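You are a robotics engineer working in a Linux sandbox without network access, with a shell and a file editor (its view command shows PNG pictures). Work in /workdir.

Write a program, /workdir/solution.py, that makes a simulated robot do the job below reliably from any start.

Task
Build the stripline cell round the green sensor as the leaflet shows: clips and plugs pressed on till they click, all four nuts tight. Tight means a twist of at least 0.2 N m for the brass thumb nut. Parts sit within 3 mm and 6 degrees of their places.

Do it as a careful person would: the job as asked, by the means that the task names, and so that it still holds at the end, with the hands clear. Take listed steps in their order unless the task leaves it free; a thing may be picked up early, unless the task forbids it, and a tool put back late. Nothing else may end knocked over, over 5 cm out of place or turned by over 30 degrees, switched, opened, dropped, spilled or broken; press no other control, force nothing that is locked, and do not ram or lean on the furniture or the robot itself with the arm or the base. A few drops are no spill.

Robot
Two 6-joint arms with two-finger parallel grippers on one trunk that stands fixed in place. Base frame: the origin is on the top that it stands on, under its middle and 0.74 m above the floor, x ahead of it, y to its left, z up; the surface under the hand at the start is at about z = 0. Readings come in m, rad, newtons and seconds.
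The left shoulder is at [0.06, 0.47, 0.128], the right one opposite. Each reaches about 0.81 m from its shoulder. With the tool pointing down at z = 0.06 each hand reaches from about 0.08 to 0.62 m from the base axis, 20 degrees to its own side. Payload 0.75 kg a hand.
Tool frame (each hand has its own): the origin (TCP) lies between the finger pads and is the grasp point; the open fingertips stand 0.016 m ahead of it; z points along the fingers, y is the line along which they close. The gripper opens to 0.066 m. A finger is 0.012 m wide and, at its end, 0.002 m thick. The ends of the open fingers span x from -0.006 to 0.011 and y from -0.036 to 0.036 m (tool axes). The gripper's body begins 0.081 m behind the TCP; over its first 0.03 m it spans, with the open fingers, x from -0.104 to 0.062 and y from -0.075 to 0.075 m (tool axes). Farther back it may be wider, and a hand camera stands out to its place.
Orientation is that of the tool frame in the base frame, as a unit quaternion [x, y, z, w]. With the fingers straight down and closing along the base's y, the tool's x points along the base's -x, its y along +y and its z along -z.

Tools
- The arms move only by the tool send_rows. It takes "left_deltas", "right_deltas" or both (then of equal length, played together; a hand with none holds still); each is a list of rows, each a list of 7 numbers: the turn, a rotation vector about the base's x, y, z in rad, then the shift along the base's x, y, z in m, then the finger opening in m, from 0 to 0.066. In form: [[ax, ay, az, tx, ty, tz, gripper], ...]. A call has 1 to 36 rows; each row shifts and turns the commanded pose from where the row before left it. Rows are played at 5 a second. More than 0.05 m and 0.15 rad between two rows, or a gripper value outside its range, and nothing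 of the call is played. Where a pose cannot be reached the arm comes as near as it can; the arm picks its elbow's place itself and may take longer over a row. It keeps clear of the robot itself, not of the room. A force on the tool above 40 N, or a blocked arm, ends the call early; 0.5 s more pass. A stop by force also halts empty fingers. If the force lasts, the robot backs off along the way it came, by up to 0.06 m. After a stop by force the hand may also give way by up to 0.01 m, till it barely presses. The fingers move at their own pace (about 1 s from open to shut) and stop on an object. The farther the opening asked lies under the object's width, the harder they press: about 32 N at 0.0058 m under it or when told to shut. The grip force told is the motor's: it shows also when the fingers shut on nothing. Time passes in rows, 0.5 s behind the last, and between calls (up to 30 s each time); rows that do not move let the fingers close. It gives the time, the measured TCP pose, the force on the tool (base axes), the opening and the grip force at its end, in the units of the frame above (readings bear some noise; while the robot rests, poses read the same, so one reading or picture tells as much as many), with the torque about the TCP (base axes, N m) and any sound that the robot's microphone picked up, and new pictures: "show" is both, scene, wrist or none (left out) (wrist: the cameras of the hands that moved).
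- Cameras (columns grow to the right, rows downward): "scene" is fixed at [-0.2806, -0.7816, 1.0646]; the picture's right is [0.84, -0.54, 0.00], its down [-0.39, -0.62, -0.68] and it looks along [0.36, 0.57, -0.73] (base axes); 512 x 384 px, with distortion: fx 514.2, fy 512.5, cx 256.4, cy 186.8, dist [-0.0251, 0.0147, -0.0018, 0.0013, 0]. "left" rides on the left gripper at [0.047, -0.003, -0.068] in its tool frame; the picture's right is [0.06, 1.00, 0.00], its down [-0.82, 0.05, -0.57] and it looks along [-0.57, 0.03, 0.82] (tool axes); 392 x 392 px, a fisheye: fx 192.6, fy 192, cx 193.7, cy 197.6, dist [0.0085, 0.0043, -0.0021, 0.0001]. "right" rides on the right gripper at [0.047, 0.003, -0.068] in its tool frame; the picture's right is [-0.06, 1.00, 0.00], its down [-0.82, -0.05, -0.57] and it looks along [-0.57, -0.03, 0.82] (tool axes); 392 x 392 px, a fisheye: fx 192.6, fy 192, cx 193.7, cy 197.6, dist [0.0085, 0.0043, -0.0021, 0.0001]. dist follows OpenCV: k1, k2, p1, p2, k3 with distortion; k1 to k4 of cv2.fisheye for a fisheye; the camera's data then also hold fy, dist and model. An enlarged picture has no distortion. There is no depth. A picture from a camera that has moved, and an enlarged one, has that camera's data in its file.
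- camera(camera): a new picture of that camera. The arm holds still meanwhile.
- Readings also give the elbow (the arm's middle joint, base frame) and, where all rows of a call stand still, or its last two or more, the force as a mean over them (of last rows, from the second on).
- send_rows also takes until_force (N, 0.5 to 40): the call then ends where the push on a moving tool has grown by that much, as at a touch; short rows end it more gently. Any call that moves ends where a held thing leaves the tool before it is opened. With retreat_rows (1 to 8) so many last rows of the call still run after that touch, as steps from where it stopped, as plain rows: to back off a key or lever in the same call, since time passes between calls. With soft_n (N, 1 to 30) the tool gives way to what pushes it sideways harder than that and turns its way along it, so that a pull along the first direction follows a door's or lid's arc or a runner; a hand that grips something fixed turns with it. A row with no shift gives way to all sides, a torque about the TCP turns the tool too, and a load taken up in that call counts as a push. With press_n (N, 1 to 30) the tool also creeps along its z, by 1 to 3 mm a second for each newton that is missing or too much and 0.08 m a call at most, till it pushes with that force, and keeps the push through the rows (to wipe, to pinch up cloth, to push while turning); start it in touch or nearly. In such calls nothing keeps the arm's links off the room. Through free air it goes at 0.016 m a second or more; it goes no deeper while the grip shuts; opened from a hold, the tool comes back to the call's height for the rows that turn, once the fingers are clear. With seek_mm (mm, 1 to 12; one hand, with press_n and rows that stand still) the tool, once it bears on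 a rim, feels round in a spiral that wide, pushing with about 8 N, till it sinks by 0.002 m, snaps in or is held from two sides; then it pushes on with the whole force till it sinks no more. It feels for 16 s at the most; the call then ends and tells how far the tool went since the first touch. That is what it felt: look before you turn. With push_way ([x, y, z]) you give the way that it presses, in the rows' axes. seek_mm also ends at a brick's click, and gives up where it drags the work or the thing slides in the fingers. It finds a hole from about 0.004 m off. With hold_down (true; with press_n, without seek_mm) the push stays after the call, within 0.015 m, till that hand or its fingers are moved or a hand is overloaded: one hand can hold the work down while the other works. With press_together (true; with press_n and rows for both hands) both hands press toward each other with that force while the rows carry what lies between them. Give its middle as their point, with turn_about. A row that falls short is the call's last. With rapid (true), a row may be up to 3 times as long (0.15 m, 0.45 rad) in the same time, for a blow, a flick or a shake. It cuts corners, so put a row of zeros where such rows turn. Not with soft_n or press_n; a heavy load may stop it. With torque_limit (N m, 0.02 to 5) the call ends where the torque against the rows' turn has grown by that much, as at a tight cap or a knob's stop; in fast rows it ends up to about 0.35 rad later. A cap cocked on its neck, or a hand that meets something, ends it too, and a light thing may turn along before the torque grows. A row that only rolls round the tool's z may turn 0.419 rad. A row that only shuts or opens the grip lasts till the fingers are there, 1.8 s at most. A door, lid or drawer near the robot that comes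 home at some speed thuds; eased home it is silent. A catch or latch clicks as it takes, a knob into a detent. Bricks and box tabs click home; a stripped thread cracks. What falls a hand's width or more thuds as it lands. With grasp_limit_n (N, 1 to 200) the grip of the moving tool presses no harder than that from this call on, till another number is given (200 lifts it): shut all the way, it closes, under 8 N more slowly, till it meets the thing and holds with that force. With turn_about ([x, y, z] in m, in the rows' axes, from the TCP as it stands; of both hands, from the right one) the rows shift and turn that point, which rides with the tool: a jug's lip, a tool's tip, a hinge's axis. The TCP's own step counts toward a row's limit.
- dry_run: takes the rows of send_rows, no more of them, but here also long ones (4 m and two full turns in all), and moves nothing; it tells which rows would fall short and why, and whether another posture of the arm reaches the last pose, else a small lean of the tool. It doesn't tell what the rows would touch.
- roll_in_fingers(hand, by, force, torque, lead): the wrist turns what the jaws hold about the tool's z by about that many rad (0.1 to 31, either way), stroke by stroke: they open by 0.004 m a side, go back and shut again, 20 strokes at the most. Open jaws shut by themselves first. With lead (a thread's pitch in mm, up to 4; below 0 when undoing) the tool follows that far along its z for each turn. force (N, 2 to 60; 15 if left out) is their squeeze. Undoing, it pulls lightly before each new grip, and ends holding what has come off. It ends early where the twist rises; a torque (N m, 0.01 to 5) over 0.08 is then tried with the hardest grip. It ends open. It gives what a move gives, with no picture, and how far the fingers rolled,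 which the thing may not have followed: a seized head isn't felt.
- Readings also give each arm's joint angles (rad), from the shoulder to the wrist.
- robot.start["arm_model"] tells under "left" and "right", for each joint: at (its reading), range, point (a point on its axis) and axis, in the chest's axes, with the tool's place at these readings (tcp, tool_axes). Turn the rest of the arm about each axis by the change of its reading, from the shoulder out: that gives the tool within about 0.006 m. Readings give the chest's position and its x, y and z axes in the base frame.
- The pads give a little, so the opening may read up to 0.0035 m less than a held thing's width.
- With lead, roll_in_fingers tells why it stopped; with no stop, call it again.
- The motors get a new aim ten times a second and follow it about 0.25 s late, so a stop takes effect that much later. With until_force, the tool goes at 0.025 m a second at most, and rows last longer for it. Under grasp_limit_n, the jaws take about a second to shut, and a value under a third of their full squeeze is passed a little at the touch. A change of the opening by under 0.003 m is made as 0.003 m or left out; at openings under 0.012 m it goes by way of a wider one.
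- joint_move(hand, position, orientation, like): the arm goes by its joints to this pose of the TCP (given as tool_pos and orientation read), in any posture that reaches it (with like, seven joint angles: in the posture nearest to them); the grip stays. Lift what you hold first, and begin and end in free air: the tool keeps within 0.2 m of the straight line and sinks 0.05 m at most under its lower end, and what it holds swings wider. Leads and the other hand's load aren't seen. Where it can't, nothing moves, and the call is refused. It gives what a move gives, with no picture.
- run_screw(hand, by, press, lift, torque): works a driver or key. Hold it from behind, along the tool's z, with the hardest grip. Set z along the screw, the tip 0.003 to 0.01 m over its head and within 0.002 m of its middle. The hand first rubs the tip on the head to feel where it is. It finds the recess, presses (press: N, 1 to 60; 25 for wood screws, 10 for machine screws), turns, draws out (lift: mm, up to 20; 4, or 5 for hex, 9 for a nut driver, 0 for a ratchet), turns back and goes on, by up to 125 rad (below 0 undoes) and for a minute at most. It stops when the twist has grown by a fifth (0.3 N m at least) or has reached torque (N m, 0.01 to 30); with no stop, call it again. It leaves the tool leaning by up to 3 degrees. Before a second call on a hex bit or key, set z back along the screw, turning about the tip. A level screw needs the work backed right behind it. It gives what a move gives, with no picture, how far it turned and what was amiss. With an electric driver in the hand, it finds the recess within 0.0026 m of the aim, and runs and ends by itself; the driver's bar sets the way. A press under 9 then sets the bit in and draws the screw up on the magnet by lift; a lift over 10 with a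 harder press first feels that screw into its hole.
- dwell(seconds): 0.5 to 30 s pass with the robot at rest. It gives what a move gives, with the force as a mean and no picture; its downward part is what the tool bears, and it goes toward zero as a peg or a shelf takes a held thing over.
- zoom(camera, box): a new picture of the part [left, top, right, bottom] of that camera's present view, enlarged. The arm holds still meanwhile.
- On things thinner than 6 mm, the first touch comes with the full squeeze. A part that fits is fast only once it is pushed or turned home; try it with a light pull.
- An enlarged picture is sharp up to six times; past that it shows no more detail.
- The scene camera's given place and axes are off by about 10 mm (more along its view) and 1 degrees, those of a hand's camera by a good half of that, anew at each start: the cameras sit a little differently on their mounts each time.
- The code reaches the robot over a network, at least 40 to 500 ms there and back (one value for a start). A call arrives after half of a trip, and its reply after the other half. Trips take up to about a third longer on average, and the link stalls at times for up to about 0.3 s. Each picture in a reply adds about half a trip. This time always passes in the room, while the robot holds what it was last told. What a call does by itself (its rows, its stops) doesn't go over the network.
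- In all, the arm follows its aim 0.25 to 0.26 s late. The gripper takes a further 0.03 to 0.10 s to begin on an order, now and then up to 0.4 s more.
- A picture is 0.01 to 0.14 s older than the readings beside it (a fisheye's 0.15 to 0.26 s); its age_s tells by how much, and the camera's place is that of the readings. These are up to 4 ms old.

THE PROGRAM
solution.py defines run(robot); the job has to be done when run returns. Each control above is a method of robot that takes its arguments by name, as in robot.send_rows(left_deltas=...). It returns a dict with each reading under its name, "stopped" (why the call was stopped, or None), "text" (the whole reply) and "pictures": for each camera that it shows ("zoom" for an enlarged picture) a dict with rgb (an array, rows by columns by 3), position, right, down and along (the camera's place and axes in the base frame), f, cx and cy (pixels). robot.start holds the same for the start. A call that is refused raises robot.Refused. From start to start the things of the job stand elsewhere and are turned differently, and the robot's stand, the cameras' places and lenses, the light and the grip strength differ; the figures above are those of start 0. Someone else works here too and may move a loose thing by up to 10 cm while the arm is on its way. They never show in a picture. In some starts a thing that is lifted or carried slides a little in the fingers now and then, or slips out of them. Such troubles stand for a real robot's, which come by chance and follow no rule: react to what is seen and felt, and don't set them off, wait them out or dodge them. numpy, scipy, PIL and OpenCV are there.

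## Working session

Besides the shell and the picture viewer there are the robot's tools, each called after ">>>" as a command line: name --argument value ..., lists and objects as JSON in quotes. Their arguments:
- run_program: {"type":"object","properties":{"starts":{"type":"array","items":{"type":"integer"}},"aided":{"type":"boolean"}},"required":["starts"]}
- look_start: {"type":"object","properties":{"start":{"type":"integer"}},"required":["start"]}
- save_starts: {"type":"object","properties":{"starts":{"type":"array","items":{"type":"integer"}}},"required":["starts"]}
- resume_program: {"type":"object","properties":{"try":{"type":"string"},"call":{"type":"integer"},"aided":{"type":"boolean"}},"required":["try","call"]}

Start 0 reads:
t: 0.0
left_tool_pos: [0.2873, -0.001, 0.2088]
left_orientation: [0.005, 1.0, 0.011, -0.005]
left_wrist_force: [1.2, -1.6, 1.0]
left_wrist_torque: [0.01, -0.04, -0.05]
left_gripper_width: 0.0661
left_grip_force: 0.1
left_joint angles: [1.121, 0.724, 0.0, 0.524, 0.002, 1.918, 1.112]
left_elbow: [0.1661, 0.2511, 0.3129]
right_tool_pos: [0.3083, -0.3522, 0.3189]
right_orientation: [0.001, 1.0, -0.004, -0.008]
right_wrist_force: [-0.3, -0.9, -0.1]
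right_wrist_torque: [0.01, -0.04, 0.02]
right_gripper_width: 0.0661
right_grip_force: 0.0
right_joint angles: [0.443, -0.225, 0.0, 1.51, 0.0, 1.876, 0.443]
right_elbow: [0.0519, -0.4739, 0.4339]
chest position: [-0.0001, -0.0002, 0.1281]
chest axes: [[1.0, -0.0004, 0.0], [0.0004, 1.0, 0.0], [0.0, 0.0, 1.0]]
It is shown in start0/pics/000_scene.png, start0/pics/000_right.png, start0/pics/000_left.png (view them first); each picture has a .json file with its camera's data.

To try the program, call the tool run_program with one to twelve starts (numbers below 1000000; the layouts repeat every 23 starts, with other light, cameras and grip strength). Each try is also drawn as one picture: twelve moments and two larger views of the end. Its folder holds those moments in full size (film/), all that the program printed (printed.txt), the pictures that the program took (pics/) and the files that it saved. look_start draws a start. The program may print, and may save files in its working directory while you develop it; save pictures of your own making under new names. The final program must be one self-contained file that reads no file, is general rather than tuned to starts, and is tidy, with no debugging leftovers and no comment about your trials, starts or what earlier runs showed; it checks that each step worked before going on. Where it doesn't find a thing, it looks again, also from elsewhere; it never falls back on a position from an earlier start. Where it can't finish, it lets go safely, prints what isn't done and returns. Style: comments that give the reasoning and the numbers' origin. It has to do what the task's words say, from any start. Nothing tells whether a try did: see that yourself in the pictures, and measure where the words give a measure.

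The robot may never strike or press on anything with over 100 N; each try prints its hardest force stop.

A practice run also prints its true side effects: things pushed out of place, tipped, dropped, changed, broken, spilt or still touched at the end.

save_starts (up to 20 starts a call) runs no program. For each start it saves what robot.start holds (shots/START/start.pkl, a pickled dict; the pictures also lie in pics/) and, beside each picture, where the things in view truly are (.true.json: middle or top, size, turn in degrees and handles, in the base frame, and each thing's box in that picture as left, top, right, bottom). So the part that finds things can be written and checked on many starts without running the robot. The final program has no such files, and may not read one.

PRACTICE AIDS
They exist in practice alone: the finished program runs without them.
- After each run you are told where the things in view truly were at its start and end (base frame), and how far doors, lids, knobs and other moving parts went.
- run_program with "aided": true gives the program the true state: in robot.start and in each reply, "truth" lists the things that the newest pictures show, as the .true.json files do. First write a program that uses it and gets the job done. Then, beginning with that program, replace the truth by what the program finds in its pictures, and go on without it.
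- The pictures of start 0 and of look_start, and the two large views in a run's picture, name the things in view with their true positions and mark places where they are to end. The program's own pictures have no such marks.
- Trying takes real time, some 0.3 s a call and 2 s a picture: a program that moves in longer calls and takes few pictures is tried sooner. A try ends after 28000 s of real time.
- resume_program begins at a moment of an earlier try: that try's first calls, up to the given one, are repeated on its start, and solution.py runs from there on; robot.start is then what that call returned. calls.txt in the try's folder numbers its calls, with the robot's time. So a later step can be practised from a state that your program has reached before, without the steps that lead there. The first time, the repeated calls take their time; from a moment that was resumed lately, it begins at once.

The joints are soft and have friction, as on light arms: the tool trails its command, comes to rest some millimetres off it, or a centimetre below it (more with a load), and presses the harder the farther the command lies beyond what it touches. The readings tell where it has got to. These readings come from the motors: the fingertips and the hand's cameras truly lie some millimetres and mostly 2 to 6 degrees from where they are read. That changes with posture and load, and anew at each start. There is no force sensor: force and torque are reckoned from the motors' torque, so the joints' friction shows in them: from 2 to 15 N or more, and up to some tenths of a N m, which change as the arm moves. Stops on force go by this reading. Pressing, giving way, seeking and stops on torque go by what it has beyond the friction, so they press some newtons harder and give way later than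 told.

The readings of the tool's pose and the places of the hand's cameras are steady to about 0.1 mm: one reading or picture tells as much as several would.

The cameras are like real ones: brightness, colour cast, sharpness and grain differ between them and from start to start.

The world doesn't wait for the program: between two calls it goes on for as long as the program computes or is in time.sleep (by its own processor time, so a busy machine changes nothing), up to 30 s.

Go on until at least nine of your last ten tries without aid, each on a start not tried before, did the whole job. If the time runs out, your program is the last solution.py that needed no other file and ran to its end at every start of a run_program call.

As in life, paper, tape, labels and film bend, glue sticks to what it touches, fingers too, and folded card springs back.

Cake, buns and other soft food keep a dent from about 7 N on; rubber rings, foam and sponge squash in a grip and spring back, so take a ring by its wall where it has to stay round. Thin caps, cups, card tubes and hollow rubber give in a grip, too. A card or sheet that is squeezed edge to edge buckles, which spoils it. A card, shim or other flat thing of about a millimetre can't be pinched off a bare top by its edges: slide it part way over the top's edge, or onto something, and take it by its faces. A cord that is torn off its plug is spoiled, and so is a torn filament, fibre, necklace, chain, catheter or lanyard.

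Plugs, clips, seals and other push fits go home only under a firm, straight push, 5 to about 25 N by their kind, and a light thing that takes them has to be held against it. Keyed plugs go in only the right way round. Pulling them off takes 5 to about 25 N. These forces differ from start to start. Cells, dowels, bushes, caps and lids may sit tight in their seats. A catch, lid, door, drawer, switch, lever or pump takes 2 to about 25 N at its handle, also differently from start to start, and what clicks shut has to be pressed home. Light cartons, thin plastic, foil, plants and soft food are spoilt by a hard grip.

```bash
cd /workdir; ls -laR . | head -100; cat start0/pics/*.json
```

```text
.:
total 16
drwxr-xr-x  4 agent agent 4096 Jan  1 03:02 .
drwxr-xr-x 22 root  root  4096 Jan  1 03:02 ..
drwxr-xr-x  2 agent agent 4096 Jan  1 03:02 pics
drwxr-xr-x  3 agent agent 4096 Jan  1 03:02 start0

./pics:
total 8
drwxr-xr-x 2 agent agent 4096 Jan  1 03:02 .
drwxr-xr-x 4 agent agent 4096 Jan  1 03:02 ..

./start0:
total 12
drwxr-xr-x 3 agent agent 4096 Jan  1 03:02 .
drwxr-xr-x 4 agent agent 4096 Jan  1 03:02 ..
drwxr-xr-x 2 agent agent 4096 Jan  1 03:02 pics

./start0/pics:
total 788
drwxr-xr-x 2 agent agent   4096 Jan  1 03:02 .
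drwxr-xr-x 3 agent agent   4096 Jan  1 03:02 ..
-rw-r--r-- 1 agent agent    273 Jan  1  1970 000_left.json
-rw-r--r-- 1 agent agent 228244 Jan  1  1970 000_left.png
-rw-r--r-- 1 agent agent    276 Jan  1  1970 000_right.json
-rw-r--r-- 1 agent agent 216935 Jan  1  1970 000_right.png
-rw-r--r-- 1 agent agent    274 Jan  1  1970 000_scene.json
-rw-r--r-- 1 agent agent 338070 Jan  1  1970 000_scene.png
{"position": [0.2409, -0.0048, 0.2782], "right": [-0.0487, 0.9985, 0.023], "down": [0.8239, 0.0271, 0.5661], "along": [0.5646, 0.0465, -0.824], "f": 192.6, "cx": 193.7, "cy": 197.6, "fy": 192.0, "dist": [0.0085, 0.0043, -0.0021, 0.0001], "model": "fisheye", "age_s": 0.195}{"position": [0.2621, -0.3485, 0.3889], "right": [0.0621, 0.9981, -0.0089], "down": [0.826, -0.0464, 0.5618], "along": [0.5603, -0.0422, -0.8272], "f": 192.6, "cx": 193.7, "cy": 197.6, "fy": 192.0, "dist": [0.0085, 0.0043, -0.0021, 0.0001], "model": "fisheye", "age_s": 0.201}{"position": [-0.2806, -0.7816, 1.0646], "right": [0.8442, -0.536, 0.0], "down": [-0.3936, -0.62, -0.6788], "along": [0.3638, 0.573, -0.7344], "f": 514.2, "cx": 256.4, "cy": 186.8, "fy": 512.5, "dist": [-0.0251, 0.0147, -0.0018, 0.0013, 0], "model": "radial", "age_s": 0.03}
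```

View /workdir/start0/pics/000_scene.png

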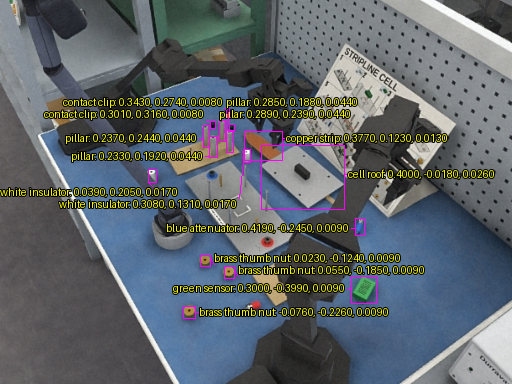

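View /workdir/start0/pics/000_right.png

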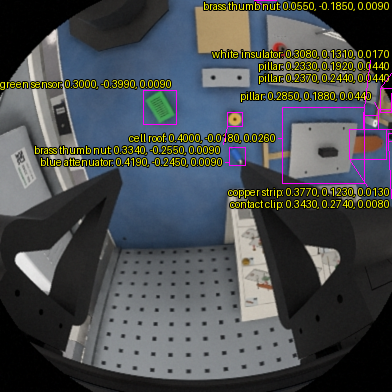

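View /workdir/start0/pics/000_left.png

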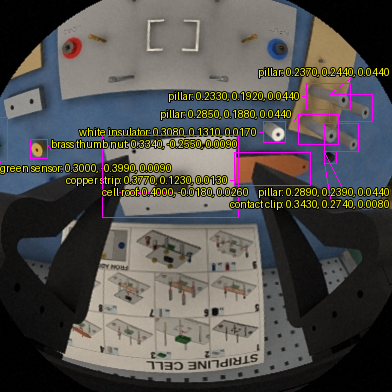

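>>> save_starts --starts '[0,1,2,3,4,5,6,7,8,9,10,11,12,13,14,15,16,17,18,19]'

```text
shots/0: start.pkl, pics/000_scene.true.json, pics/000_right.true.json, pics/000_left.true.json
shots/1: start.pkl, pics/000_scene.true.json, pics/000_right.true.json, pics/000_left.true.json
shots/2: start.pkl, pics/000_scene.true.json, pics/000_right.true.json, pics/000_left.true.json
shots/3: start.pkl, pics/000_scene.true.json, pics/000_right.true.json, pics/000_left.true.json
shots/4: start.pkl, pics/000_scene.true.json, pics/000_right.true.json, pics/000_left.true.json
shots/5: start.pkl, pics/000_scene.true.json, pics/000_right.true.json, pics/000_left.true.json
shots/6: start.pkl, pics/000_scene.true.json, pics/000_right.true.json, pics/000_left.true.json
shots/7: start.pkl, pics/000_scene.true.json, pics/000_right.true.json, pics/000_left.true.json
shots/8: start.pkl, pics/000_scene.true.json, pics/000_right.true.json, pics/000_left.true.json
shots/9: start.pkl, pics/000_scene.true.json, pics/000_right.true.json, pics/000_left.true.json
shots/10: start.pkl, pics/000_scene.true.json, pics/000_right.true.json, pics/000_left.true.json
shots/11: start.pkl, pics/000_scene.true.json, pics/000_right.true.json, pics/000_left.true.json
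shots/12: start.pkl, pics/000_scene.true.json, pics/000_right.true.json, pics/000_left.true.json
shots/13: start.pkl, pics/000_scene.true.json, pics/000_right.true.json, pics/000_left.true.json
shots/14: start.pkl, pics/000_scene.true.json, pics/000_right.true.json, pics/000_left.true.json
shots/15: start.pkl, pics/000_scene.true.json, pics/000_right.true.json, pics/000_left.true.json
shots/16: start.pkl, pics/000_scene.true.json, pics/000_right.true.json, pics/000_left.true.json
shots/17: start.pkl, pics/000_scene.true.json, pics/000_right.true.json, pics/000_left.true.json
shots/18: start.pkl, pics/000_scene.true.json, pics/000_right.true.json, pics/000_left.true.json
shots/19: start.pkl, pics/000_scene.true.json, pics/000_right.true.json, pics/000_left.true.json
```

>>> look_start --start 1

```text
t: 0.0
left_tool_pos: [0.2872, -0.0006, 0.2093]
left_orientation: [0.004, 1.0, 0.011, -0.005]
left_wrist_force: [0.5, -1.5, -0.1]
left_wrist_torque: [0.03, 0.01, 0.06]
left_gripper_width: 0.066
left_grip_force: 0.1
left_joint angles: [1.121, 0.717, 0.0, 0.534, 0.002, 1.915, 1.112]
left_elbow: [0.166, 0.252, 0.3151]
right_tool_pos: [0.3194, -0.2698, 0.2913]
right_orientation: [-0.001, 1.0, -0.005, -0.008]
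right_wrist_force: [0.3, 0.1, 0.0]
right_wrist_torque: [-0.02, 0.06, 0.0]
right_gripper_width: 0.066
right_grip_force: 0.0
right_joint angles: [0.656, -0.073, 0.0, 1.445, 0.002, 1.789, 0.654]
right_elbow: [0.0901, -0.4468, 0.4321]
chest position: [-0.0001, -0.0002, 0.128]
chest axes: [[1.0, -0.0004, 0.0], [0.0004, 1.0, 0.0], [0.0, 0.0, 1.0]]
pictures: runs/002_start1/pics/000_scene.png, runs/002_start1/pics/000_right.png, runs/002_start1/pics/000_left.png
```

```bash
cd /workdir; ls -R shots/0 runs; cat shots/0/pics/000_scene.true.json; echo; cat shots/0/pics/000_left.true.json; python3 -c "
import pickle
d=pickle.load(open('shots/0/start.pkl','rb'))
for k,v in d.items():
    if k=='pictures':
        for c,p in v.items(): print(c,{a:(b if a!='rgb' else b.shape) for a,b in p.items()})
    else: print(k,repr(v))
"; nproc; free -g; python3 -V; pip list 2>/dev/null
```

```text
runs:
002_start1

runs/002_start1:
pics

runs/002_start1/pics:
000_left.json
000_left.png
000_right.json
000_right.png
000_scene.json
000_scene.png

shots/0:
pics
start.pkl

shots/0/pics:
000_left.json
000_left.png
000_left.true.json
000_right.json
000_right.png
000_right.true.json
000_scene.json
000_scene.png
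000_scene.true.json
{"time_s": 0.0, "things": [{"name": "pillar", "centre": [0.289, 0.239, 0.044], "size": [0.018, 0.017, 0.072], "yaw": 175.0, "tilt": 0, "foot_top_z": [0.008, 0.08], "box": [219, 120, 225, 141]}, {"name": "pillar", "centre": [0.285, 0.188, 0.044], "size": [0.018, 0.017, 0.072], "yaw": 175.0, "tilt": 0, "foot_top_z": [0.008, 0.08], "box": [226, 130, 233, 152]}, {"name": "pillar", "centre": [0.237, 0.244, 0.044], "size": [0.018, 0.017, 0.072], "yaw": 175.0, "tilt": 0, "foot_top_z": [0.008, 0.08], "box": [203, 125, 209, 147]}, {"name": "pillar", "centre": [0.233, 0.192, 0.044], "size": [0.018, 0.017, 0.072], "yaw": 175.0, "tilt": 0, "foot_top_z": [0.008, 0.08], "box": [209, 136, 217, 157]}, {"name": "white insulator", "centre": [0.039, 0.205, 0.017], "size": [0.02, 0.019, 0.034], "yaw": 103.0, "tilt": 0, "foot_top_z": [0.0, 0.034], "box": [148, 169, 156, 182]}, {"name": "white insulator", "centre": [0.308, 0.131, 0.017], "size": [0.02, 0.019, 0.034], "yaw": -150.0, "tilt": 0, "foot_top_z": [0.0, 0.034], "box": [243, 149, 250, 162]}, {"name": "green sensor", "centre": [0.3, -0.399, 0.009], "size": [0.056, 0.036, 0.018], "yaw": 24.0, "tilt": 0, "foot_top_z": [0.0, 0.018], "box": [351, 276, 376, 303]}, {"name": "copper strip", "centre": [0.377, 0.123, 0.013], "size": [0.2, 0.048, 0.002], "yaw": -83.0, "tilt": 0, "foot_top_z": [0.012, 0.014], "box": [244, 131, 282, 160]}, {"name": "cell roof", "centre": [0.4, -0.018, 0.026], "size": [0.2, 0.14, 0.027], "yaw": -84.0, "tilt": 2, "foot_top_z": [0.009, 0.043], "box": [261, 145, 344, 209]}, {"name": "brass thumb nut", "centre": [0.055, -0.185, 0.009], "size": [0.026, 0.025, 0.017], "yaw": -105.0, "tilt": 0, "foot_top_z": [0.0, 0.017], "box": [224, 266, 234, 278]}, {"name": "brass thumb nut", "centre": [-0.076, -0.226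, 0.009], "size": [0.026, 0.025, 0.017], "yaw": -40.0, "tilt": 0, "foot_top_z": [0.0, 0.017], "box": [183, 306, 195, 318]}, {"name": "brass thumb nut", "centre": [0.023, -0.124, 0.009], "size": [0.026, 0.025, 0.017], "yaw": 72.0, "tilt": 0, "foot_top_z": [0.0, 0.017], "box": [200, 255, 210, 266]}, {"name": "brass thumb nut", "centre": [0.334, -0.255, 0.009], "size": [0.026, 0.025, 0.017], "yaw": -67.0, "tilt": 0, "foot_top_z": [0.0, 0.017]}, {"name": "contact clip", "centre": [0.343, 0.274, 0.008], "size": [0.016, 0.016, 0.015], "yaw": 41.0, "tilt": 0, "foot_top_z": [0.0, 0.015], "box": [229, 124, 234, 131]}, {"name": "contact clip", "centre": [0.301, 0.316, 0.008], "size": [0.016, 0.016, 0.015], "yaw": 143.0, "tilt": 0, "foot_top_z": [0.0, 0.015], "box": [210, 121, 215, 128]}, {"name": "blue attenuator", "centre": [0.419, -0.245, 0.009], "size": [0.019, 0.019, 0.049], "yaw": -146.0, "tilt": 92, "foot_top_z": [-0.001, 0.02], "box": [355, 218, 364, 235]}]}
{"time_s": 0.0, "things": [{"name": "pillar", "centre": [0.289, 0.239, 0.044], "size": [0.018, 0.017, 0.072], "yaw": 175.0, "tilt": 0, "foot_top_z": [0.008, 0.08], "box": [324, 123, 358, 151]}, {"name": "pillar", "centre": [0.285, 0.188, 0.044], "size": [0.018, 0.017, 0.072], "yaw": 175.0, "tilt": 0, "foot_top_z": [0.008, 0.08], "box": [298, 114, 338, 144]}, {"name": "pillar", "centre": [0.237, 0.244, 0.044], "size": [0.018, 0.017, 0.072], "yaw": 175.0, "tilt": 0, "foot_top_z": [0.008, 0.08], "box": [329, 94, 372, 121]}, {"name": "pillar", "centre": [0.233, 0.192, 0.044], "size": [0.018, 0.017, 0.072], "yaw": 175.0, "tilt": 0, "foot_top_z": [0.008, 0.08], "box": [306, 83, 350, 109]}, {"name": "white insulator", "centre": [0.039, 0.205, 0.017], "size": [0.02, 0.019, 0.034], "yaw": 103.0, "tilt": 0, "foot_top_z": [0.0, 0.034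]}, {"name": "white insulator", "centre": [0.308, 0.131, 0.017], "size": [0.02, 0.019, 0.034], "yaw": -150.0, "tilt": 0, "foot_top_z": [0.0, 0.034], "box": [263, 121, 285, 142]}, {"name": "green sensor", "centre": [0.3, -0.399, 0.009], "size": [0.056, 0.036, 0.018], "yaw": 24.0, "tilt": 0, "foot_top_z": [0.0, 0.018], "box": [-25, 117, 7, 161]}, {"name": "copper strip", "centre": [0.377, 0.123, 0.013], "size": [0.2, 0.048, 0.002], "yaw": -83.0, "tilt": 0, "foot_top_z": [0.012, 0.014], "box": [234, 152, 310, 185]}, {"name": "cell roof", "centre": [0.4, -0.018, 0.026], "size": [0.2, 0.14, 0.027], "yaw": -84.0, "tilt": 2, "foot_top_z": [0.009, 0.043], "box": [102, 135, 238, 217]}, {"name": "brass thumb nut", "centre": [0.055, -0.185, 0.009], "size": [0.026, 0.025, 0.017], "yaw": -105.0, "tilt": 0, "foot_top_z": [0.0, 0.017]}, {"name": "brass thumb nut", "centre": [-0.076, -0.226, 0.009], "size": [0.026, 0.025, 0.017], "yaw": -40.0, "tilt": 0, "foot_top_z": [0.0, 0.017]}, {"name": "brass thumb nut", "centre": [0.023, -0.124, 0.009], "size": [0.026, 0.025, 0.017], "yaw": 72.0, "tilt": 0, "foot_top_z": [0.0, 0.017]}, {"name": "brass thumb nut", "centre": [0.334, -0.255, 0.009], "size": [0.026, 0.025, 0.017], "yaw": -67.0, "tilt": 0, "foot_top_z": [0.0, 0.017], "box": [30, 139, 47, 158]}, {"name": "contact clip", "centre": [0.343, 0.274, 0.008], "size": [0.016, 0.016, 0.015], "yaw": 41.0, "tilt": 0, "foot_top_z": [0.0, 0.015], "box": [324, 151, 336, 163]}, {"name": "contact clip", "centre": [0.301, 0.316, 0.008], "size": [0.016, 0.016, 0.015], "yaw": 143.0, "tilt": 0, "foot_top_z": [0.0, 0.015]}, {"name": "blue attenuator", "centre": [0.419, -0.245, 0.009], "size": [0.019, 0.019, 0.049], "yaw": -146.0, "tilt": 92, "foot_top_z": [-0.001, 0.02]}]}stopped None
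text 't: 0.0\nleft_tool_pos: [0.2873, -0.001, 0.2088]\nleft_orientation: [0.005, 1.0, 0.011, -0.005]\nleft_wrist_force: [1.2, -1.6, 1.0]\nleft_wrist_torque: [0.01, -0.04, -0.05]\nleft_gripper_width: 0.0661\nleft_grip_force: 0.1\nleft_joint angles: [1.121, 0.724, 0.0, 0.524, 0.002, 1.918, 1.112]\nleft_elbow: [0.1661, 0.2511, 0.3129]\nright_tool_pos: [0.3083, -0.3522, 0.3189]\nright_orientation: [0.001, 1.0, -0.004, -0.008]\nright_wrist_force: [-0.3, -0.9, -0.1]\nright_wrist_torque: [0.01, -0.04, 0.02]\nright_gripper_width: 0.0661\nright_grip_force: 0.0\nright_joint angles: [0.443, -0.225, 0.0, 1.51, 0.0, 1.876, 0.443]\nright_elbow: [0.0519, -0.4739, 0.4339]\nchest position: [-0.0001, -0.0002, 0.1281]\nchest axes: [[1.0, -0.0004, 0.0], [0.0004, 1.0, 0.0], [0.0, 0.0, 1.0]]'
t 0.0
left_tool_pos [0.2873, -0.001, 0.2088]
left_orientation [0.005, 1.0, 0.011, -0.005]
left_wrist_force [1.2, -1.6, 1.0]
left_wrist_torque [0.01, -0.04, -0.05]
left_gripper_width 0.0661
left_grip_force 0.1
left_joint angles [1.121, 0.724, 0.0, 0.524, 0.002, 1.918, 1.112]
left_elbow [0.1661, 0.2511, 0.3129]
right_tool_pos [0.3083, -0.3522, 0.3189]
right_orientation [0.001, 1.0, -0.004, -0.008]
right_wrist_force [-0.3, -0.9, -0.1]
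right_wrist_torque [0.01, -0.04, 0.02]
right_gripper_width 0.0661
right_grip_force 0.0
right_joint angles [0.443, -0.225, 0.0, 1.51, 0.0, 1.876, 0.443]
right_elbow [0.0519, -0.4739, 0.4339]
chest position [-0.0001, -0.0002, 0.1281]
chest axes [[1.0, -0.0004, 0.0], [0.0004, 1.0, 0.0], [0.0, 0.0, 1.0]]
scene {'position': array([-0.2806, -0.7816,  1.0646]), 'right': array([ 0.8442, -0.536 ,  0.    ]), 'down': array([-0.3936, -0.62  , -0.6788]), 'along': array([ 0.3638,  0.573 , -0.7344]), 'f': 514.2, 'cx': 256.4, 'cy': 186.8, 'fy': 512.5, 'dist': array([-0.0251,  0.0147, -0.0018,  0.0013,  0.    ]), 'model': 'radial', 'age_s': 0.03, 'rgb': (384, 512, 3)}
right {'position': array([ 0.2621, -0.3485,  0.3889]), 'right': array([ 0.0621,  0.9981, -0.0089]), 'down': array([ 0.826 , -0.0464,  0.5618]), 'along': array([ 0.5603, -0.0422, -0.8272]), 'f': 192.6, 'cx': 193.7, 'cy': 197.6, 'fy': 192.0, 'dist': array([ 0.0085,  0.0043, -0.0021,  0.0001]), 'model': 'fisheye', 'age_s': 0.201, 'rgb': (392, 392, 3)}
left {'position': array([ 0.2409, -0.0048,  0.2782]), 'right': array([-0.0487,  0.9985,  0.023 ]), 'down': array([0.8239, 0.0271, 0.5661]), 'along': array([ 0.5646,  0.0465, -0.824 ]), 'f': 192.6, 'cx': 193.7, 'cy': 197.6, 'fy': 192.0, 'dist': array([ 0.0085,  0.0043, -0.0021,  0.0001]), 'model': 'fisheye', 'age_s': 0.195, 'rgb': (392, 392, 3)}
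arm_model {'left': {'at': [1.12102, 0.72379, 0.0, 0.52395, 0.00105, 1.91881, 1.11108], 'range': [[-3.05433, 3.05433], [-1.81514, 1.22173], [0.0, 0.0], [0.03491, 3.10669], [-3.05433, 3.05433], [-1.8326, 2.19911], [-3.05433, 3.05433]], 'point': [[0.06, 0.47, -0.048], [0.06, 0.47, 0.0], [0.06, 0.47, 0.0], [0.1658, 0.2509, 0.1854], [0.2482, 0.0801, 0.2488], [0.2895, -0.0053, 0.2806], [0.2882, -0.003, 0.1759]], 'axis': [[0.0, 0.0, -1.0], [0.9006, 0.4347, 0.0], [0.0, 0.0, 0.0], [0.9006, 0.4347, 0.0], [-0.4123, 0.854, -0.3174], [0.9007, 0.4344, -0.0011], [0.0118, -0.0221, 0.9997]], 'slides': [False, False, False, False, False, False, False], 'tcp': [0.2872, -0.0009, 0.0809], 'tool_axes': [[-0.9999, 0.0095, 0.0113], [0.0097, 0.9997, 0.022], [-0.011, 0.0221, -0.9997]]}, 'right': {'at': [0.44349, -0.22602, 0.0, 1.51023, -0.00035, 1.87588, 0.44401], 'range': [[-3.05433, 3.05433], [-1.81514, 1.22173], [0.0, 0.0], [0.03491, 3.10669], [-3.05433, 3.05433], [-1.8326, 2.19911], [-3.05433, 3.05433]], 'point': [[0.06, -0.47, -0.048], [0.06, -0.47, 0.0], [0.06, -0.47, 0.0], [0.0517, -0.4739, 0.3058], [0.225, -0.3916, 0.3623], [0.3116, -0.3505, 0.3905], [0.3099, -0.3513, 0.2858]], 'axis': [[0.0, 0.0, 1.0], [-0.4291, 0.9033, 0.0], [0.0, 0.0, 0.0], [-0.4291, 0.9033, 0.0], [0.8665, 0.4116, 0.2826], [-0.429, 0.9033, -0.0003], [-0.0166, -0.0083, -0.9998]], 'slides': [False, False, False, False, False, False, False], 'tcp': [0.3084, -0.3521, 0.1908], 'tool_axes': [[-0.9999, 0.0015, 0.0158], [0.0013, 1.0, -0.0083], [-0.0158, -0.0083, -0.9998]]}}
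2
               total        used        free      shared  buff/cache   available
Mem:               3           0           3           0           0           3
Swap:              0           0           0
Python 3.13.15
```

View /workdir/runs/002_start1/pics/000_scene.png

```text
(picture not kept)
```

```bash
cd /workdir; mkdir -p tmp; cat > tmp/mont.py <<'E'
import pickle,numpy as np,cv2,sys
for g in range(0,20,6):
    ims=[]
    for s in range(g,min(g+6,20)):
        d=pickle.load(open(f'shots/{s}/start.pkl','rb'))
        im=d['scene']['rgb'] if 'scene' in d else d['pictures']['scene']['rgb']
        im=cv2.resize(im,(640,480),interpolation=cv2.INTER_CUBIC)
        cv2.putText(im,str(s),(5,25),0,0.9,(255,255,0),2)
        ims.append(im)
    while len(ims)<6: ims.append(ims[0]*0)
    m=np.vstack([np.hstack(ims[:3]),np.hstack(ims[3:])])
    cv2.imwrite(f'tmp/m{g}.png',m[:,:,::-1])
for s in range(20):
    d=pickle.load(open(f'shots/{s}/start.pkl','rb'))
    p=d['pictures']['scene']
    print(s,p['position'],p['along'],p['f'],p['rgb'].shape,d['left_tool_pos'],d['right_tool_pos'],d['chest position'], d['pictures']['left']['f'], d['pictures']['left']['rgb'].shape)
print(list(d.keys()))
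E
python3 tmp/mont.py
```

```text
0 [-0.2806 -0.7816  1.0646] [ 0.3638  0.573  -0.7344] 514.2 (384, 512, 3) [0.2873, -0.001, 0.2088] [0.3083, -0.3522, 0.3189] [-0.0001, -0.0002, 0.1281] 192.6 (392, 392, 3)
1 [ 0.1435 -0.0049  1.0446] [ 0.1748 -0.011  -0.9845] 460.3 (384, 512, 3) [0.2872, -0.0006, 0.2093] [0.3194, -0.2698, 0.2913] [-0.0001, -0.0002, 0.128] 192.6 (392, 392, 3)
2 [-0.1226  0.5423  0.9309] [ 0.3514 -0.5625 -0.7484] 463.9 (384, 512, 3) [0.3957, 0.4685, 0.2425] [0.3187, -0.2704, 0.2491] [0.0001, -0.0001, 0.1281] 192.6 (392, 392, 3)
3 [-0.178   0.6129  0.6536] [ 0.4352 -0.6799 -0.5902] 441.9 (384, 512, 3) [0.2879, -0.0095, 0.2107] [0.3472, -0.3155, 0.2473] [0.0, 0.0001, 0.1279] 192.6 (392, 392, 3)
4 [0.0593 0.5587 0.7774] [ 0.1893 -0.6485 -0.7373] 374.3 (384, 512, 3) [0.3511, 0.0287, 0.2087] [0.3106, -0.2811, 0.3255] [-0.0002, -0.0001, 0.1282] 192.6 (392, 392, 3)
5 [0.1264 0.4462 0.8565] [ 0.1314 -0.5166 -0.8461] 375.8 (384, 512, 3) [0.2869, -0.0103, 0.2089] [0.3716, -0.3468, 0.2661] [0.0001, -0.0001, 0.128] 192.6 (392, 392, 3)
6 [-0.1889 -1.1499  1.246 ] [ 0.2966  0.6458 -0.7036] 514.2 (384, 512, 3) [0.3433, 0.0785, 0.2101] [0.3017, -0.1827, 0.2493] [0.0, -0.0001, 0.1281] 192.6 (392, 392, 3)
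7 [-0.5956 -0.8871  1.3992] [ 0.4963  0.4691 -0.7305] 514.2 (384, 512, 3) [0.3477, 0.0539, 0.2093] [0.3, -0.1866, 0.2703] [0.0, 0.0001, 0.128] 192.6 (392, 392, 3)
8 [0.1116 0.5785 0.8392] [ 0.2106 -0.6082 -0.7653] 434.5 (384, 512, 3) [0.3496, 0.0441, 0.2095] [0.2916, -0.2007, 0.2912] [-0.0001, 0.0, 0.1278] 192.6 (392, 392, 3)
9 [-0.2167 -0.8047  1.0582] [ 0.354   0.5545 -0.7531] 514.2 (384, 512, 3) [0.3463, 0.0653, 0.2098] [0.3451, -0.2354, 0.238] [-0.0, 0.0001, 0.128] 192.6 (392, 392, 3)
10 [0.1664 0.2372 1.0443] [ 0.0711 -0.275  -0.9588] 415.3 (384, 512, 3) [0.3464, 0.0642, 0.2094] [0.3169, -0.2738, 0.2747] [-0.0001, 0.0001, 0.1279] 192.6 (392, 392, 3)
11 [-0.3062  0.7369  1.0436] [ 0.3961 -0.6047 -0.691 ] 514.2 (384, 512, 3) [0.3507, 0.0313, 0.209] [0.4136, -0.3521, 0.212] [-0.0, -0.0, 0.1279] 192.6 (392, 392, 3)
12 [-0.3558 -0.8599  1.5066] [ 0.3661  0.4741 -0.8007] 514.2 (384, 512, 3) [0.342, 0.0852, 0.2099] [0.3579, -0.2157, 0.2345] [0.0003, 0.0, 0.128] 192.6 (392, 392, 3)
13 [0.0395 0.5165 0.8363] [ 0.2441 -0.5755 -0.7806] 399.6 (384, 512, 3) [0.3501, 0.0407, 0.2092] [0.3134, -0.2771, 0.319] [0.0, 0.0001, 0.1281] 192.6 (392, 392, 3)
14 [0.1187 0.469  0.9043] [ 0.1527 -0.5098 -0.8466] 387.3 (384, 512, 3) [0.2874, 0.009, 0.2093] [0.316, -0.2745, 0.3249] [-0.0001, -0.0, 0.1279] 192.6 (392, 392, 3)
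15 [-0.0896 -0.5179  0.8509] [ 0.2735  0.512  -0.8143] 370.1 (384, 512, 3) [0.2875, -0.0032, 0.2093] [0.2637, -0.4054, 0.2819] [-0.0001, 0.0001, 0.1281] 192.6 (392, 392, 3)
16 [-0.0794 -0.8929  1.0906] [ 0.1719  0.6485 -0.7416] 514.2 (384, 512, 3) [0.3473, 0.0582, 0.209] [0.2692, -0.2302, 0.3091] [0.0001, 0.0, 0.1279] 192.6 (392, 392, 3)
17 [ 0.1257 -0.7919  0.5835] [ 0.1108  0.8043 -0.5838] 431.2 (384, 512, 3) [0.342, 0.0847, 0.2099] [0.3252, -0.2635, 0.2833] [-0.0, 0.0001, 0.1279] 192.6 (392, 392, 3)
18 [-0.0915  0.531   0.7814] [ 0.3253 -0.5745 -0.7511] 356.2 (384, 512, 3) [0.2874, -0.0094, 0.209] [0.3213, -0.2683, 0.2987] [-0.0, -0.0001, 0.128] 192.6 (392, 392, 3)
19 [-0.3584 -0.957   0.8981] [ 0.4778  0.68   -0.5562] 514.2 (384, 512, 3) [0.3494, 0.0418, 0.209] [0.408, -0.2815, 0.2121] [-0.0001, -0.0002, 0.128] 192.6 (392, 392, 3)
['stopped', 'text', 't', 'left_tool_pos', 'left_orientation', 'left_wrist_force', 'left_wrist_torque', 'left_gripper_width', 'left_grip_force', 'left_joint angles', 'left_elbow', 'right_tool_pos', 'right_orientation', 'right_wrist_force', 'right_wrist_torque', 'right_gripper_width', 'right_grip_force', 'right_joint angles', 'right_elbow', 'chest position', 'chest axes', 'pictures', 'arm_model']
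```

View /workdir/tmp/m0.png

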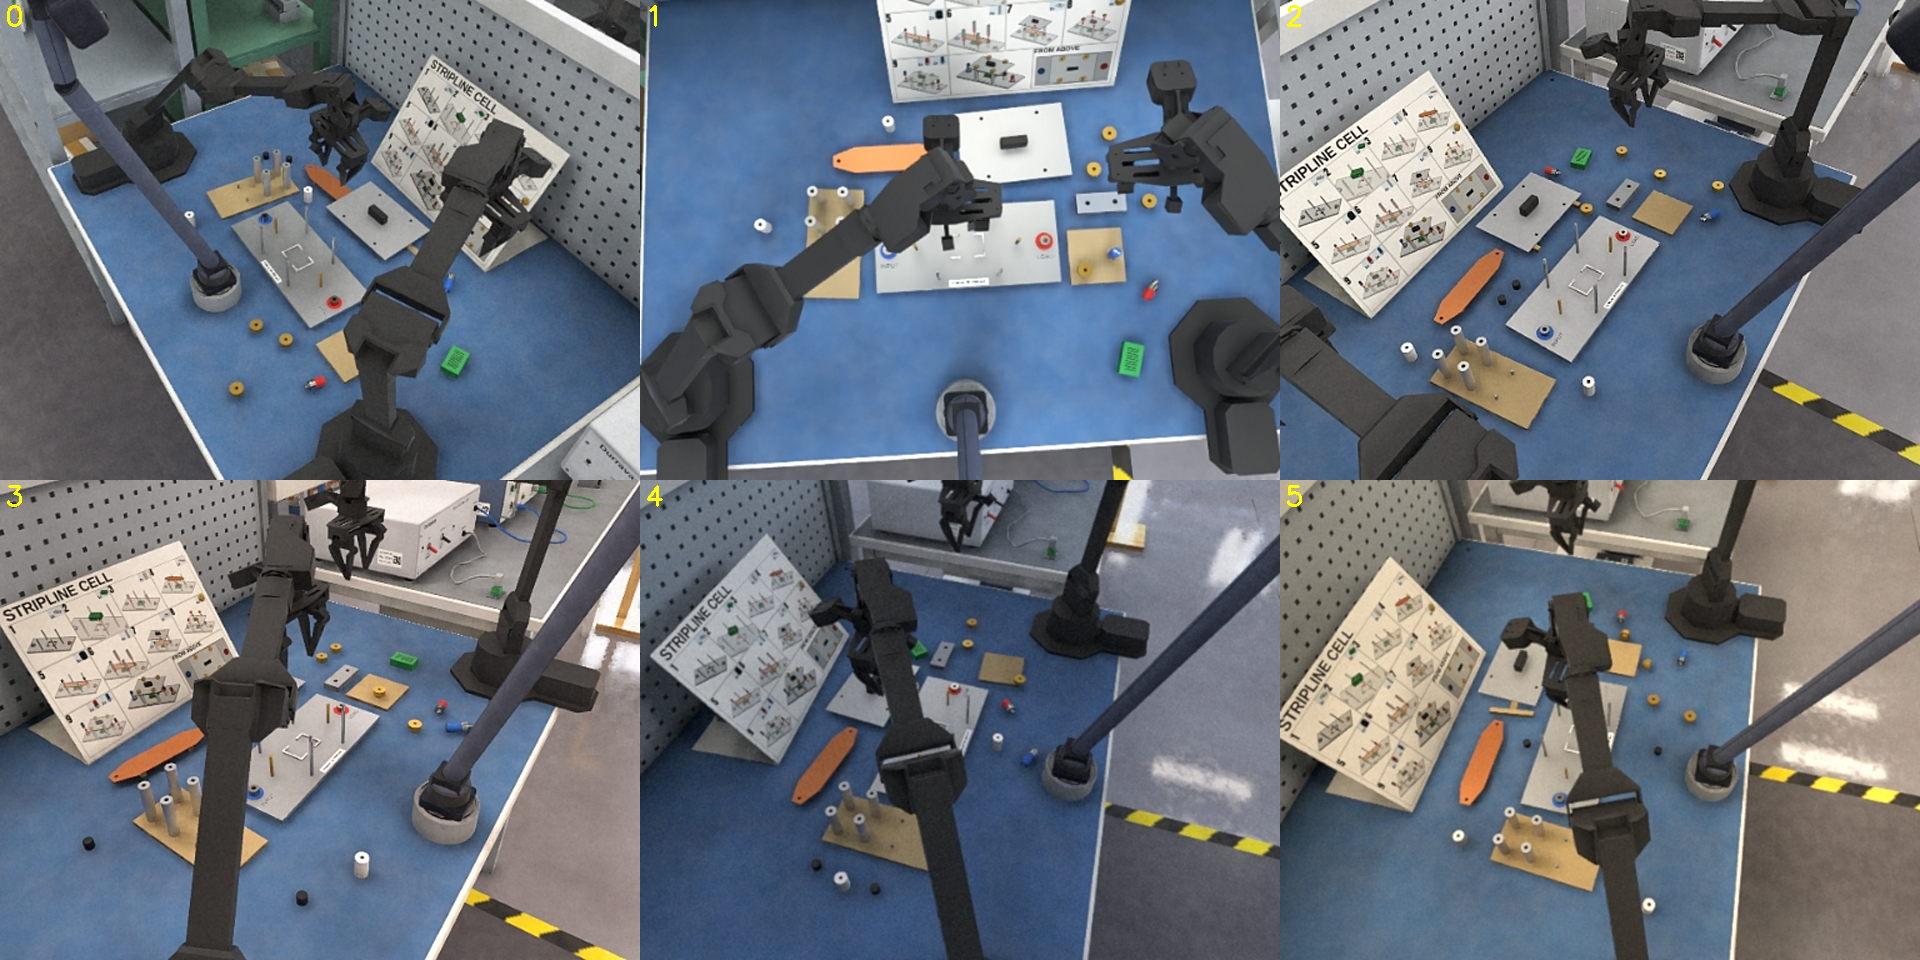

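```bash
cd /workdir; cat > solution.py <<'E'
import numpy as np
def run(robot):
    print(robot.start.keys())
    print(robot.start.get('truth'))
    r=robot.zoom(camera='left',box=[60,215,280,392]); print(r['text'])
    print({k:(v if k!='rgb' else v.shape) for k,v in r['pictures']['zoom'].items()})
    for y in (220,275,330):
        for x in (70,130,200):
            r=robot.zoom(camera='left',box=[x,y,x+75,y+60])
    r=robot.zoom(camera='left',box=[40,0,310,130])
    r=robot.zoom(camera='left',box=[50,10,130,90])
    r=robot.zoom(camera='left',box=[220,10,300,90])
    r=robot.zoom(camera='left',box=[130,0,220,90])
    r=robot.zoom(camera='left',box=[250,70,390,190])
    r=robot.zoom(camera='right',box=[130,20,300,180])
    r=robot.zoom(camera='right',box=[255,90,392,200])
E
```

```text
(no output)
```

>>> run_program --starts '[0]' --aided true

```text
start 0: the program ran to its end; ended at 3 s after 17 calls; force stops 0; side effects: none; picture: runs/003_start0/film.png
truly, at the start (base frame, m): pillar middle [0.289, 0.239, 0.044], turned 175.0 degrees; pillar middle [0.285, 0.188, 0.044], turned 175.0 degrees; pillar middle [0.237, 0.244, 0.044], turned 175.0 degrees; pillar middle [0.233, 0.192, 0.044], turned 175.0 degrees; white insulator middle [0.039, 0.205, 0.017], turned 103.0 degrees; white insulator middle [0.308, 0.131, 0.017], turned -150.0 degrees; green sensor middle [0.3, -0.399, 0.009], turned 24.0 degrees; copper strip middle [0.377, 0.123, 0.013], turned -83.0 degrees; cell roof middle [0.4, -0.018, 0.026], turned -84.0 degrees; brass thumb nut middle [0.055, -0.185, 0.009], turned -105.0 degrees; brass thumb nut middle [-0.076, -0.226, 0.009], turned -40.0 degrees; brass thumb nut middle [0.023, -0.124, 0.009], turned 72.0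 degrees; brass thumb nut middle [0.334, -0.255, 0.009], turned -67.0 degrees; contact clip middle [0.343, 0.274, 0.008], turned 41.0 degrees; contact clip middle [0.301, 0.316, 0.008], turned 143.0 degrees; blue attenuator middle [0.419, -0.245, 0.009], turned -146.0 degrees
truly, at the end (base frame, m): pillar middle [0.289, 0.239, 0.044], turned 175.0 degrees; pillar middle [0.285, 0.188, 0.044], turned 175.0 degrees; pillar middle [0.237, 0.244, 0.044], turned 175.0 degrees; pillar middle [0.233, 0.192, 0.044], turned 175.0 degrees; white insulator middle [0.039, 0.205, 0.017], turned 103.0 degrees; white insulator middle [0.308, 0.131, 0.017], turned -150.0 degrees; green sensor middle [0.3, -0.399, 0.009], turned 24.0 degrees; copper strip middle [0.377, 0.123, 0.013], turned -83.0 degrees; cell roof middle [0.4, -0.018, 0.026], turned -84.0 degrees; brass thumb nut middle [0.055, -0.185, 0.009], turned -105.0 degrees; brass thumb nut middle [-0.076, -0.226, 0.009], turned -40.0 degrees; brass thumb nut middle [0.023, -0.124, 0.009], turned 72.0 degrees; brass thumb nut middle [0.334, -0.255, 0.009], turned -67.0 degrees; contact clip middle [0.343, 0.274, 0.008], turned 41.0 degrees; contact clip middle [0.301, 0.316, 0.008], turned 143.0 degrees; blue attenuator middle [0.419, -0.245, 0.009], turned -146.0 degrees
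5.0, 'tilt': 0, 'foot_top_z': [0.008, 0.08]}, {'name': 'pillar', 'centre': [0.285, 0.188, 0.044], 'size': [0.018, 0.017, 0.072], 'yaw': 175.0, 'tilt': 0, 'foot_top_z': [0.008, 0.08]}, {'name': 'pillar', 'centre': [0.237, 0.244, 0.044], 'size': [0.018, 0.017, 0.072], 'yaw': 175.0, 'tilt': 0, 'foot_top_z': [0.008, 0.08]}, {'name': 'pillar', 'centre': [0.233, 0.192, 0.044], 'size': [0.018, 0.017, 0.072], 'yaw': 175.0, 'tilt': 0, 'foot_top_z': [0.008, 0.08]}, {'name': 'white insulator', 'centre': [0.039, 0.205, 0.017], 'size': [0.02, 0.019, 0.034], 'yaw': 103.0, 'tilt': 0, 'foot_top_z': [0.0, 0.034]}, {'name': 'white insulator', 'centre': [0.308, 0.131, 0.017], 'size': [0.02, 0.019, 0.034], 'yaw': -150.0, 'tilt': 0, 'foot_top_z': [0.0, 0.034]}, {'name': 'green sensor', 'centre': [0.3, -0.399, 0.009], 'size': [0.056, 0.036, 0.018], 'yaw': 24.0, 'tilt': 0, 'foot_top_z': [0.0, 0.018]}, {'name': 'copper strip', 'centre': [0.377, 0.123, 0.013], 'size': [0.2, 0.048, 0.002], 'yaw': -83.0, 'tilt': 0, 'foot_top_z': [0.012, 0.014]}, {'name': 'cell roof', 'centre': [0.4, -0.018, 0.026], 'size': [0.2, 0.14, 0.027], 'yaw': -84.0, 'tilt': 2, 'foot_top_z': [0.009, 0.043]}, {'name': 'brass thumb nut', 'centre': [0.055, -0.185, 0.009], 'size': [0.026, 0.025, 0.017], 'yaw': -105.0, 'tilt': 0, 'foot_top_z': [0.0, 0.017]}, {'name': 'brass thumb nut', 'centre': [-0.076, -0.226, 0.009], 'size': [0.026, 0.025, 0.017], 'yaw': -40.0, 'tilt': 0, 'foot_top_z': [0.0, 0.017]}, {'name': 'brass thumb nut', 'centre': [0.023, -0.124, 0.009], 'size': [0.026, 0.025, 0.017], 'yaw': 72.0, 'tilt': 0, 'foot_top_z': [0.0, 0.017]}, {'name': 'brass thumb nut', 'centre': [0.334, -0.255, 0.009], 'size': [0.026, 0.025, 0.017], 'yaw': -67.0, 'tilt': 0, 'foot_top_z': [0.0, 0.017]}, {'name': 'contact clip', 'centre': [0.343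, 0.274, 0.008], 'size': [0.016, 0.016, 0.015], 'yaw': 41.0, 'tilt': 0, 'foot_top_z': [0.0, 0.015]}, {'name': 'contact clip', 'centre': [0.301, 0.316, 0.008], 'size': [0.016, 0.016, 0.015], 'yaw': 143.0, 'tilt': 0, 'foot_top_z': [0.0, 0.015]}, {'name': 'blue attenuator', 'centre': [0.419, -0.245, 0.009], 'size': [0.019, 0.019, 0.049], 'yaw': -146.0, 'tilt': 92, 'foot_top_z': [-0.001, 0.02]}]
0.70 times; it has an f, cx and cy of its own
{'position': array([ 0.2409, -0.0047,  0.2782]), 'right': array([-0.0491,  0.9985,  0.023 ]), 'down': array([0.8239, 0.0275, 0.5661]), 'along': array([ 0.5646,  0.0467, -0.824 ]), 'f': 134.0, 'cx': 287.1, 'cy': 104.5, 'age_s': 0.209, 'rgb': (392, 392, 3)}
```

```bash
cd /workdir; ls runs/003_start0 runs/003_start0/pics; cat runs/003_start0/calls.txt; head -c 1500 runs/003_start0/printed.txt; cat > tmp/tile.py <<'E'
import sys,cv2,numpy as np,os
def tile(files,out,cols=4,size=None,rot=False):
    ims=[]
    for f in files:
        im=cv2.imread(f)
        if rot: im=im[::-1,::-1].copy()
        if size: 
            s=size/max(im.shape[:2]); im=cv2.resize(im,None,fx=s,fy=s,interpolation=cv2.INTER_CUBIC if s>1 else cv2.INTER_AREA)
        cv2.putText(im,os.path.basename(f)[:-4],(3,14),0,0.45,(0,255,255),1)
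        ims.append(im)
    H=max(i.shape[0] for i in ims);W=max(i.shape[1] for i in ims)
    rows=(len(ims)+cols-1)//cols
    m=np.zeros((H*rows,W*cols,3),np.uint8)
    for k,i in enumerate(ims):
        m[k//cols*H:k//cols*H+i.shape[0],k%cols*W:k%cols*W+i.shape[1]]=i
    cv2.imwrite(out,m)
if __name__=='__main__':
    tile(sys.argv[4:],sys.argv[1],int(sys.argv[2]),abs(int(sys.argv[3])),int(sys.argv[3])<0)
E
python3 tmp/tile.py tmp/a.png 3 -520 $(ls runs/003_start0/pics/*zoom*.png | sed -n 2,10p | tac)
```

```text
runs/003_start0:
calls.txt
film
film.png
pics
printed.txt
solution.py

runs/003_start0/pics:
000_left.json
000_left.png
000_right.json
000_right.png
000_scene.json
000_scene.png
001_zoom.json
001_zoom.png
002_zoom.json
002_zoom.png
003_zoom.json
003_zoom.png
004_zoom.json
004_zoom.png
005_zoom.json
005_zoom.png
006_zoom.json
006_zoom.png
007_zoom.json
007_zoom.png
008_zoom.json
008_zoom.png
009_zoom.json
009_zoom.png
010_zoom.json
010_zoom.png
011_zoom.json
011_zoom.png
012_zoom.json
012_zoom.png
013_zoom.json
013_zoom.png
014_zoom.json
014_zoom.png
015_zoom.json
015_zoom.png
016_zoom.json
016_zoom.png
017_zoom.json
017_zoom.png
1 0.1 s zoom
2 0.4 s zoom
3 0.6 s zoom
4 0.7 s zoom
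5 0.9 s zoom
6 1.1 s zoom
7 1.2 s zoom
8 1.4 s zoom
9 1.6 s zoom
10 1.8 s zoom
11 1.9 s zoom
12 2.1 s zoom
13 2.3 s zoom
14 2.5 s zoom
15 2.6 s zoom
16 2.8 s zoom
17 3.0 s zoom
dict_keys(['stopped', 'text', 't', 'left_tool_pos', 'left_orientation', 'left_wrist_force', 'left_wrist_torque', 'left_gripper_width', 'left_grip_force', 'left_joint angles', 'left_elbow', 'right_tool_pos', 'right_orientation', 'right_wrist_force', 'right_wrist_torque', 'right_gripper_width', 'right_grip_force', 'right_joint angles', 'right_elbow', 'chest position', 'chest axes', 'truth', 'pictures', 'arm_model'])
[{'name': 'pillar', 'centre': [0.289, 0.239, 0.044], 'size': [0.018, 0.017, 0.072], 'yaw': 175.0, 'tilt': 0, 'foot_top_z': [0.008, 0.08]}, {'name': 'pillar', 'centre': [0.285, 0.188, 0.044], 'size': [0.018, 0.017, 0.072], 'yaw': 175.0, 'tilt': 0, 'foot_top_z': [0.008, 0.08]}, {'name': 'pillar', 'centre': [0.237, 0.244, 0.044], 'size': [0.018, 0.017, 0.072], 'yaw': 175.0, 'tilt': 0, 'foot_top_z': [0.008, 0.08]}, {'name': 'pillar', 'centre': [0.233, 0.192, 0.044], 'size': [0.018, 0.017, 0.072], 'yaw': 175.0, 'tilt': 0, 'foot_top_z': [0.008, 0.08]}, {'name': 'white insulator', 'centre': [0.039, 0.205, 0.017], 'size': [0.02, 0.019, 0.034], 'yaw': 103.0, 'tilt': 0, 'foot_top_z': [0.0, 0.034]}, {'name': 'white insulator', 'centre': [0.308, 0.131, 0.017], 'size': [0.02, 0.019, 0.034], 'yaw': -150.0, 'tilt': 0, 'foot_top_z': [0.0, 0.034]}, {'name': 'green sensor', 'centre': [0.3, -0.399, 0.009], 'size': [0.056, 0.036, 0.018], 'yaw': 24.0, 'tilt': 0, 'foot_top_z': [0.0, 0.018]}, {'name': 'copper strip', 'centre': [0.377, 0.123, 0.013], 'size': [0.2, 0.048, 0.002], 'yaw': -83
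```

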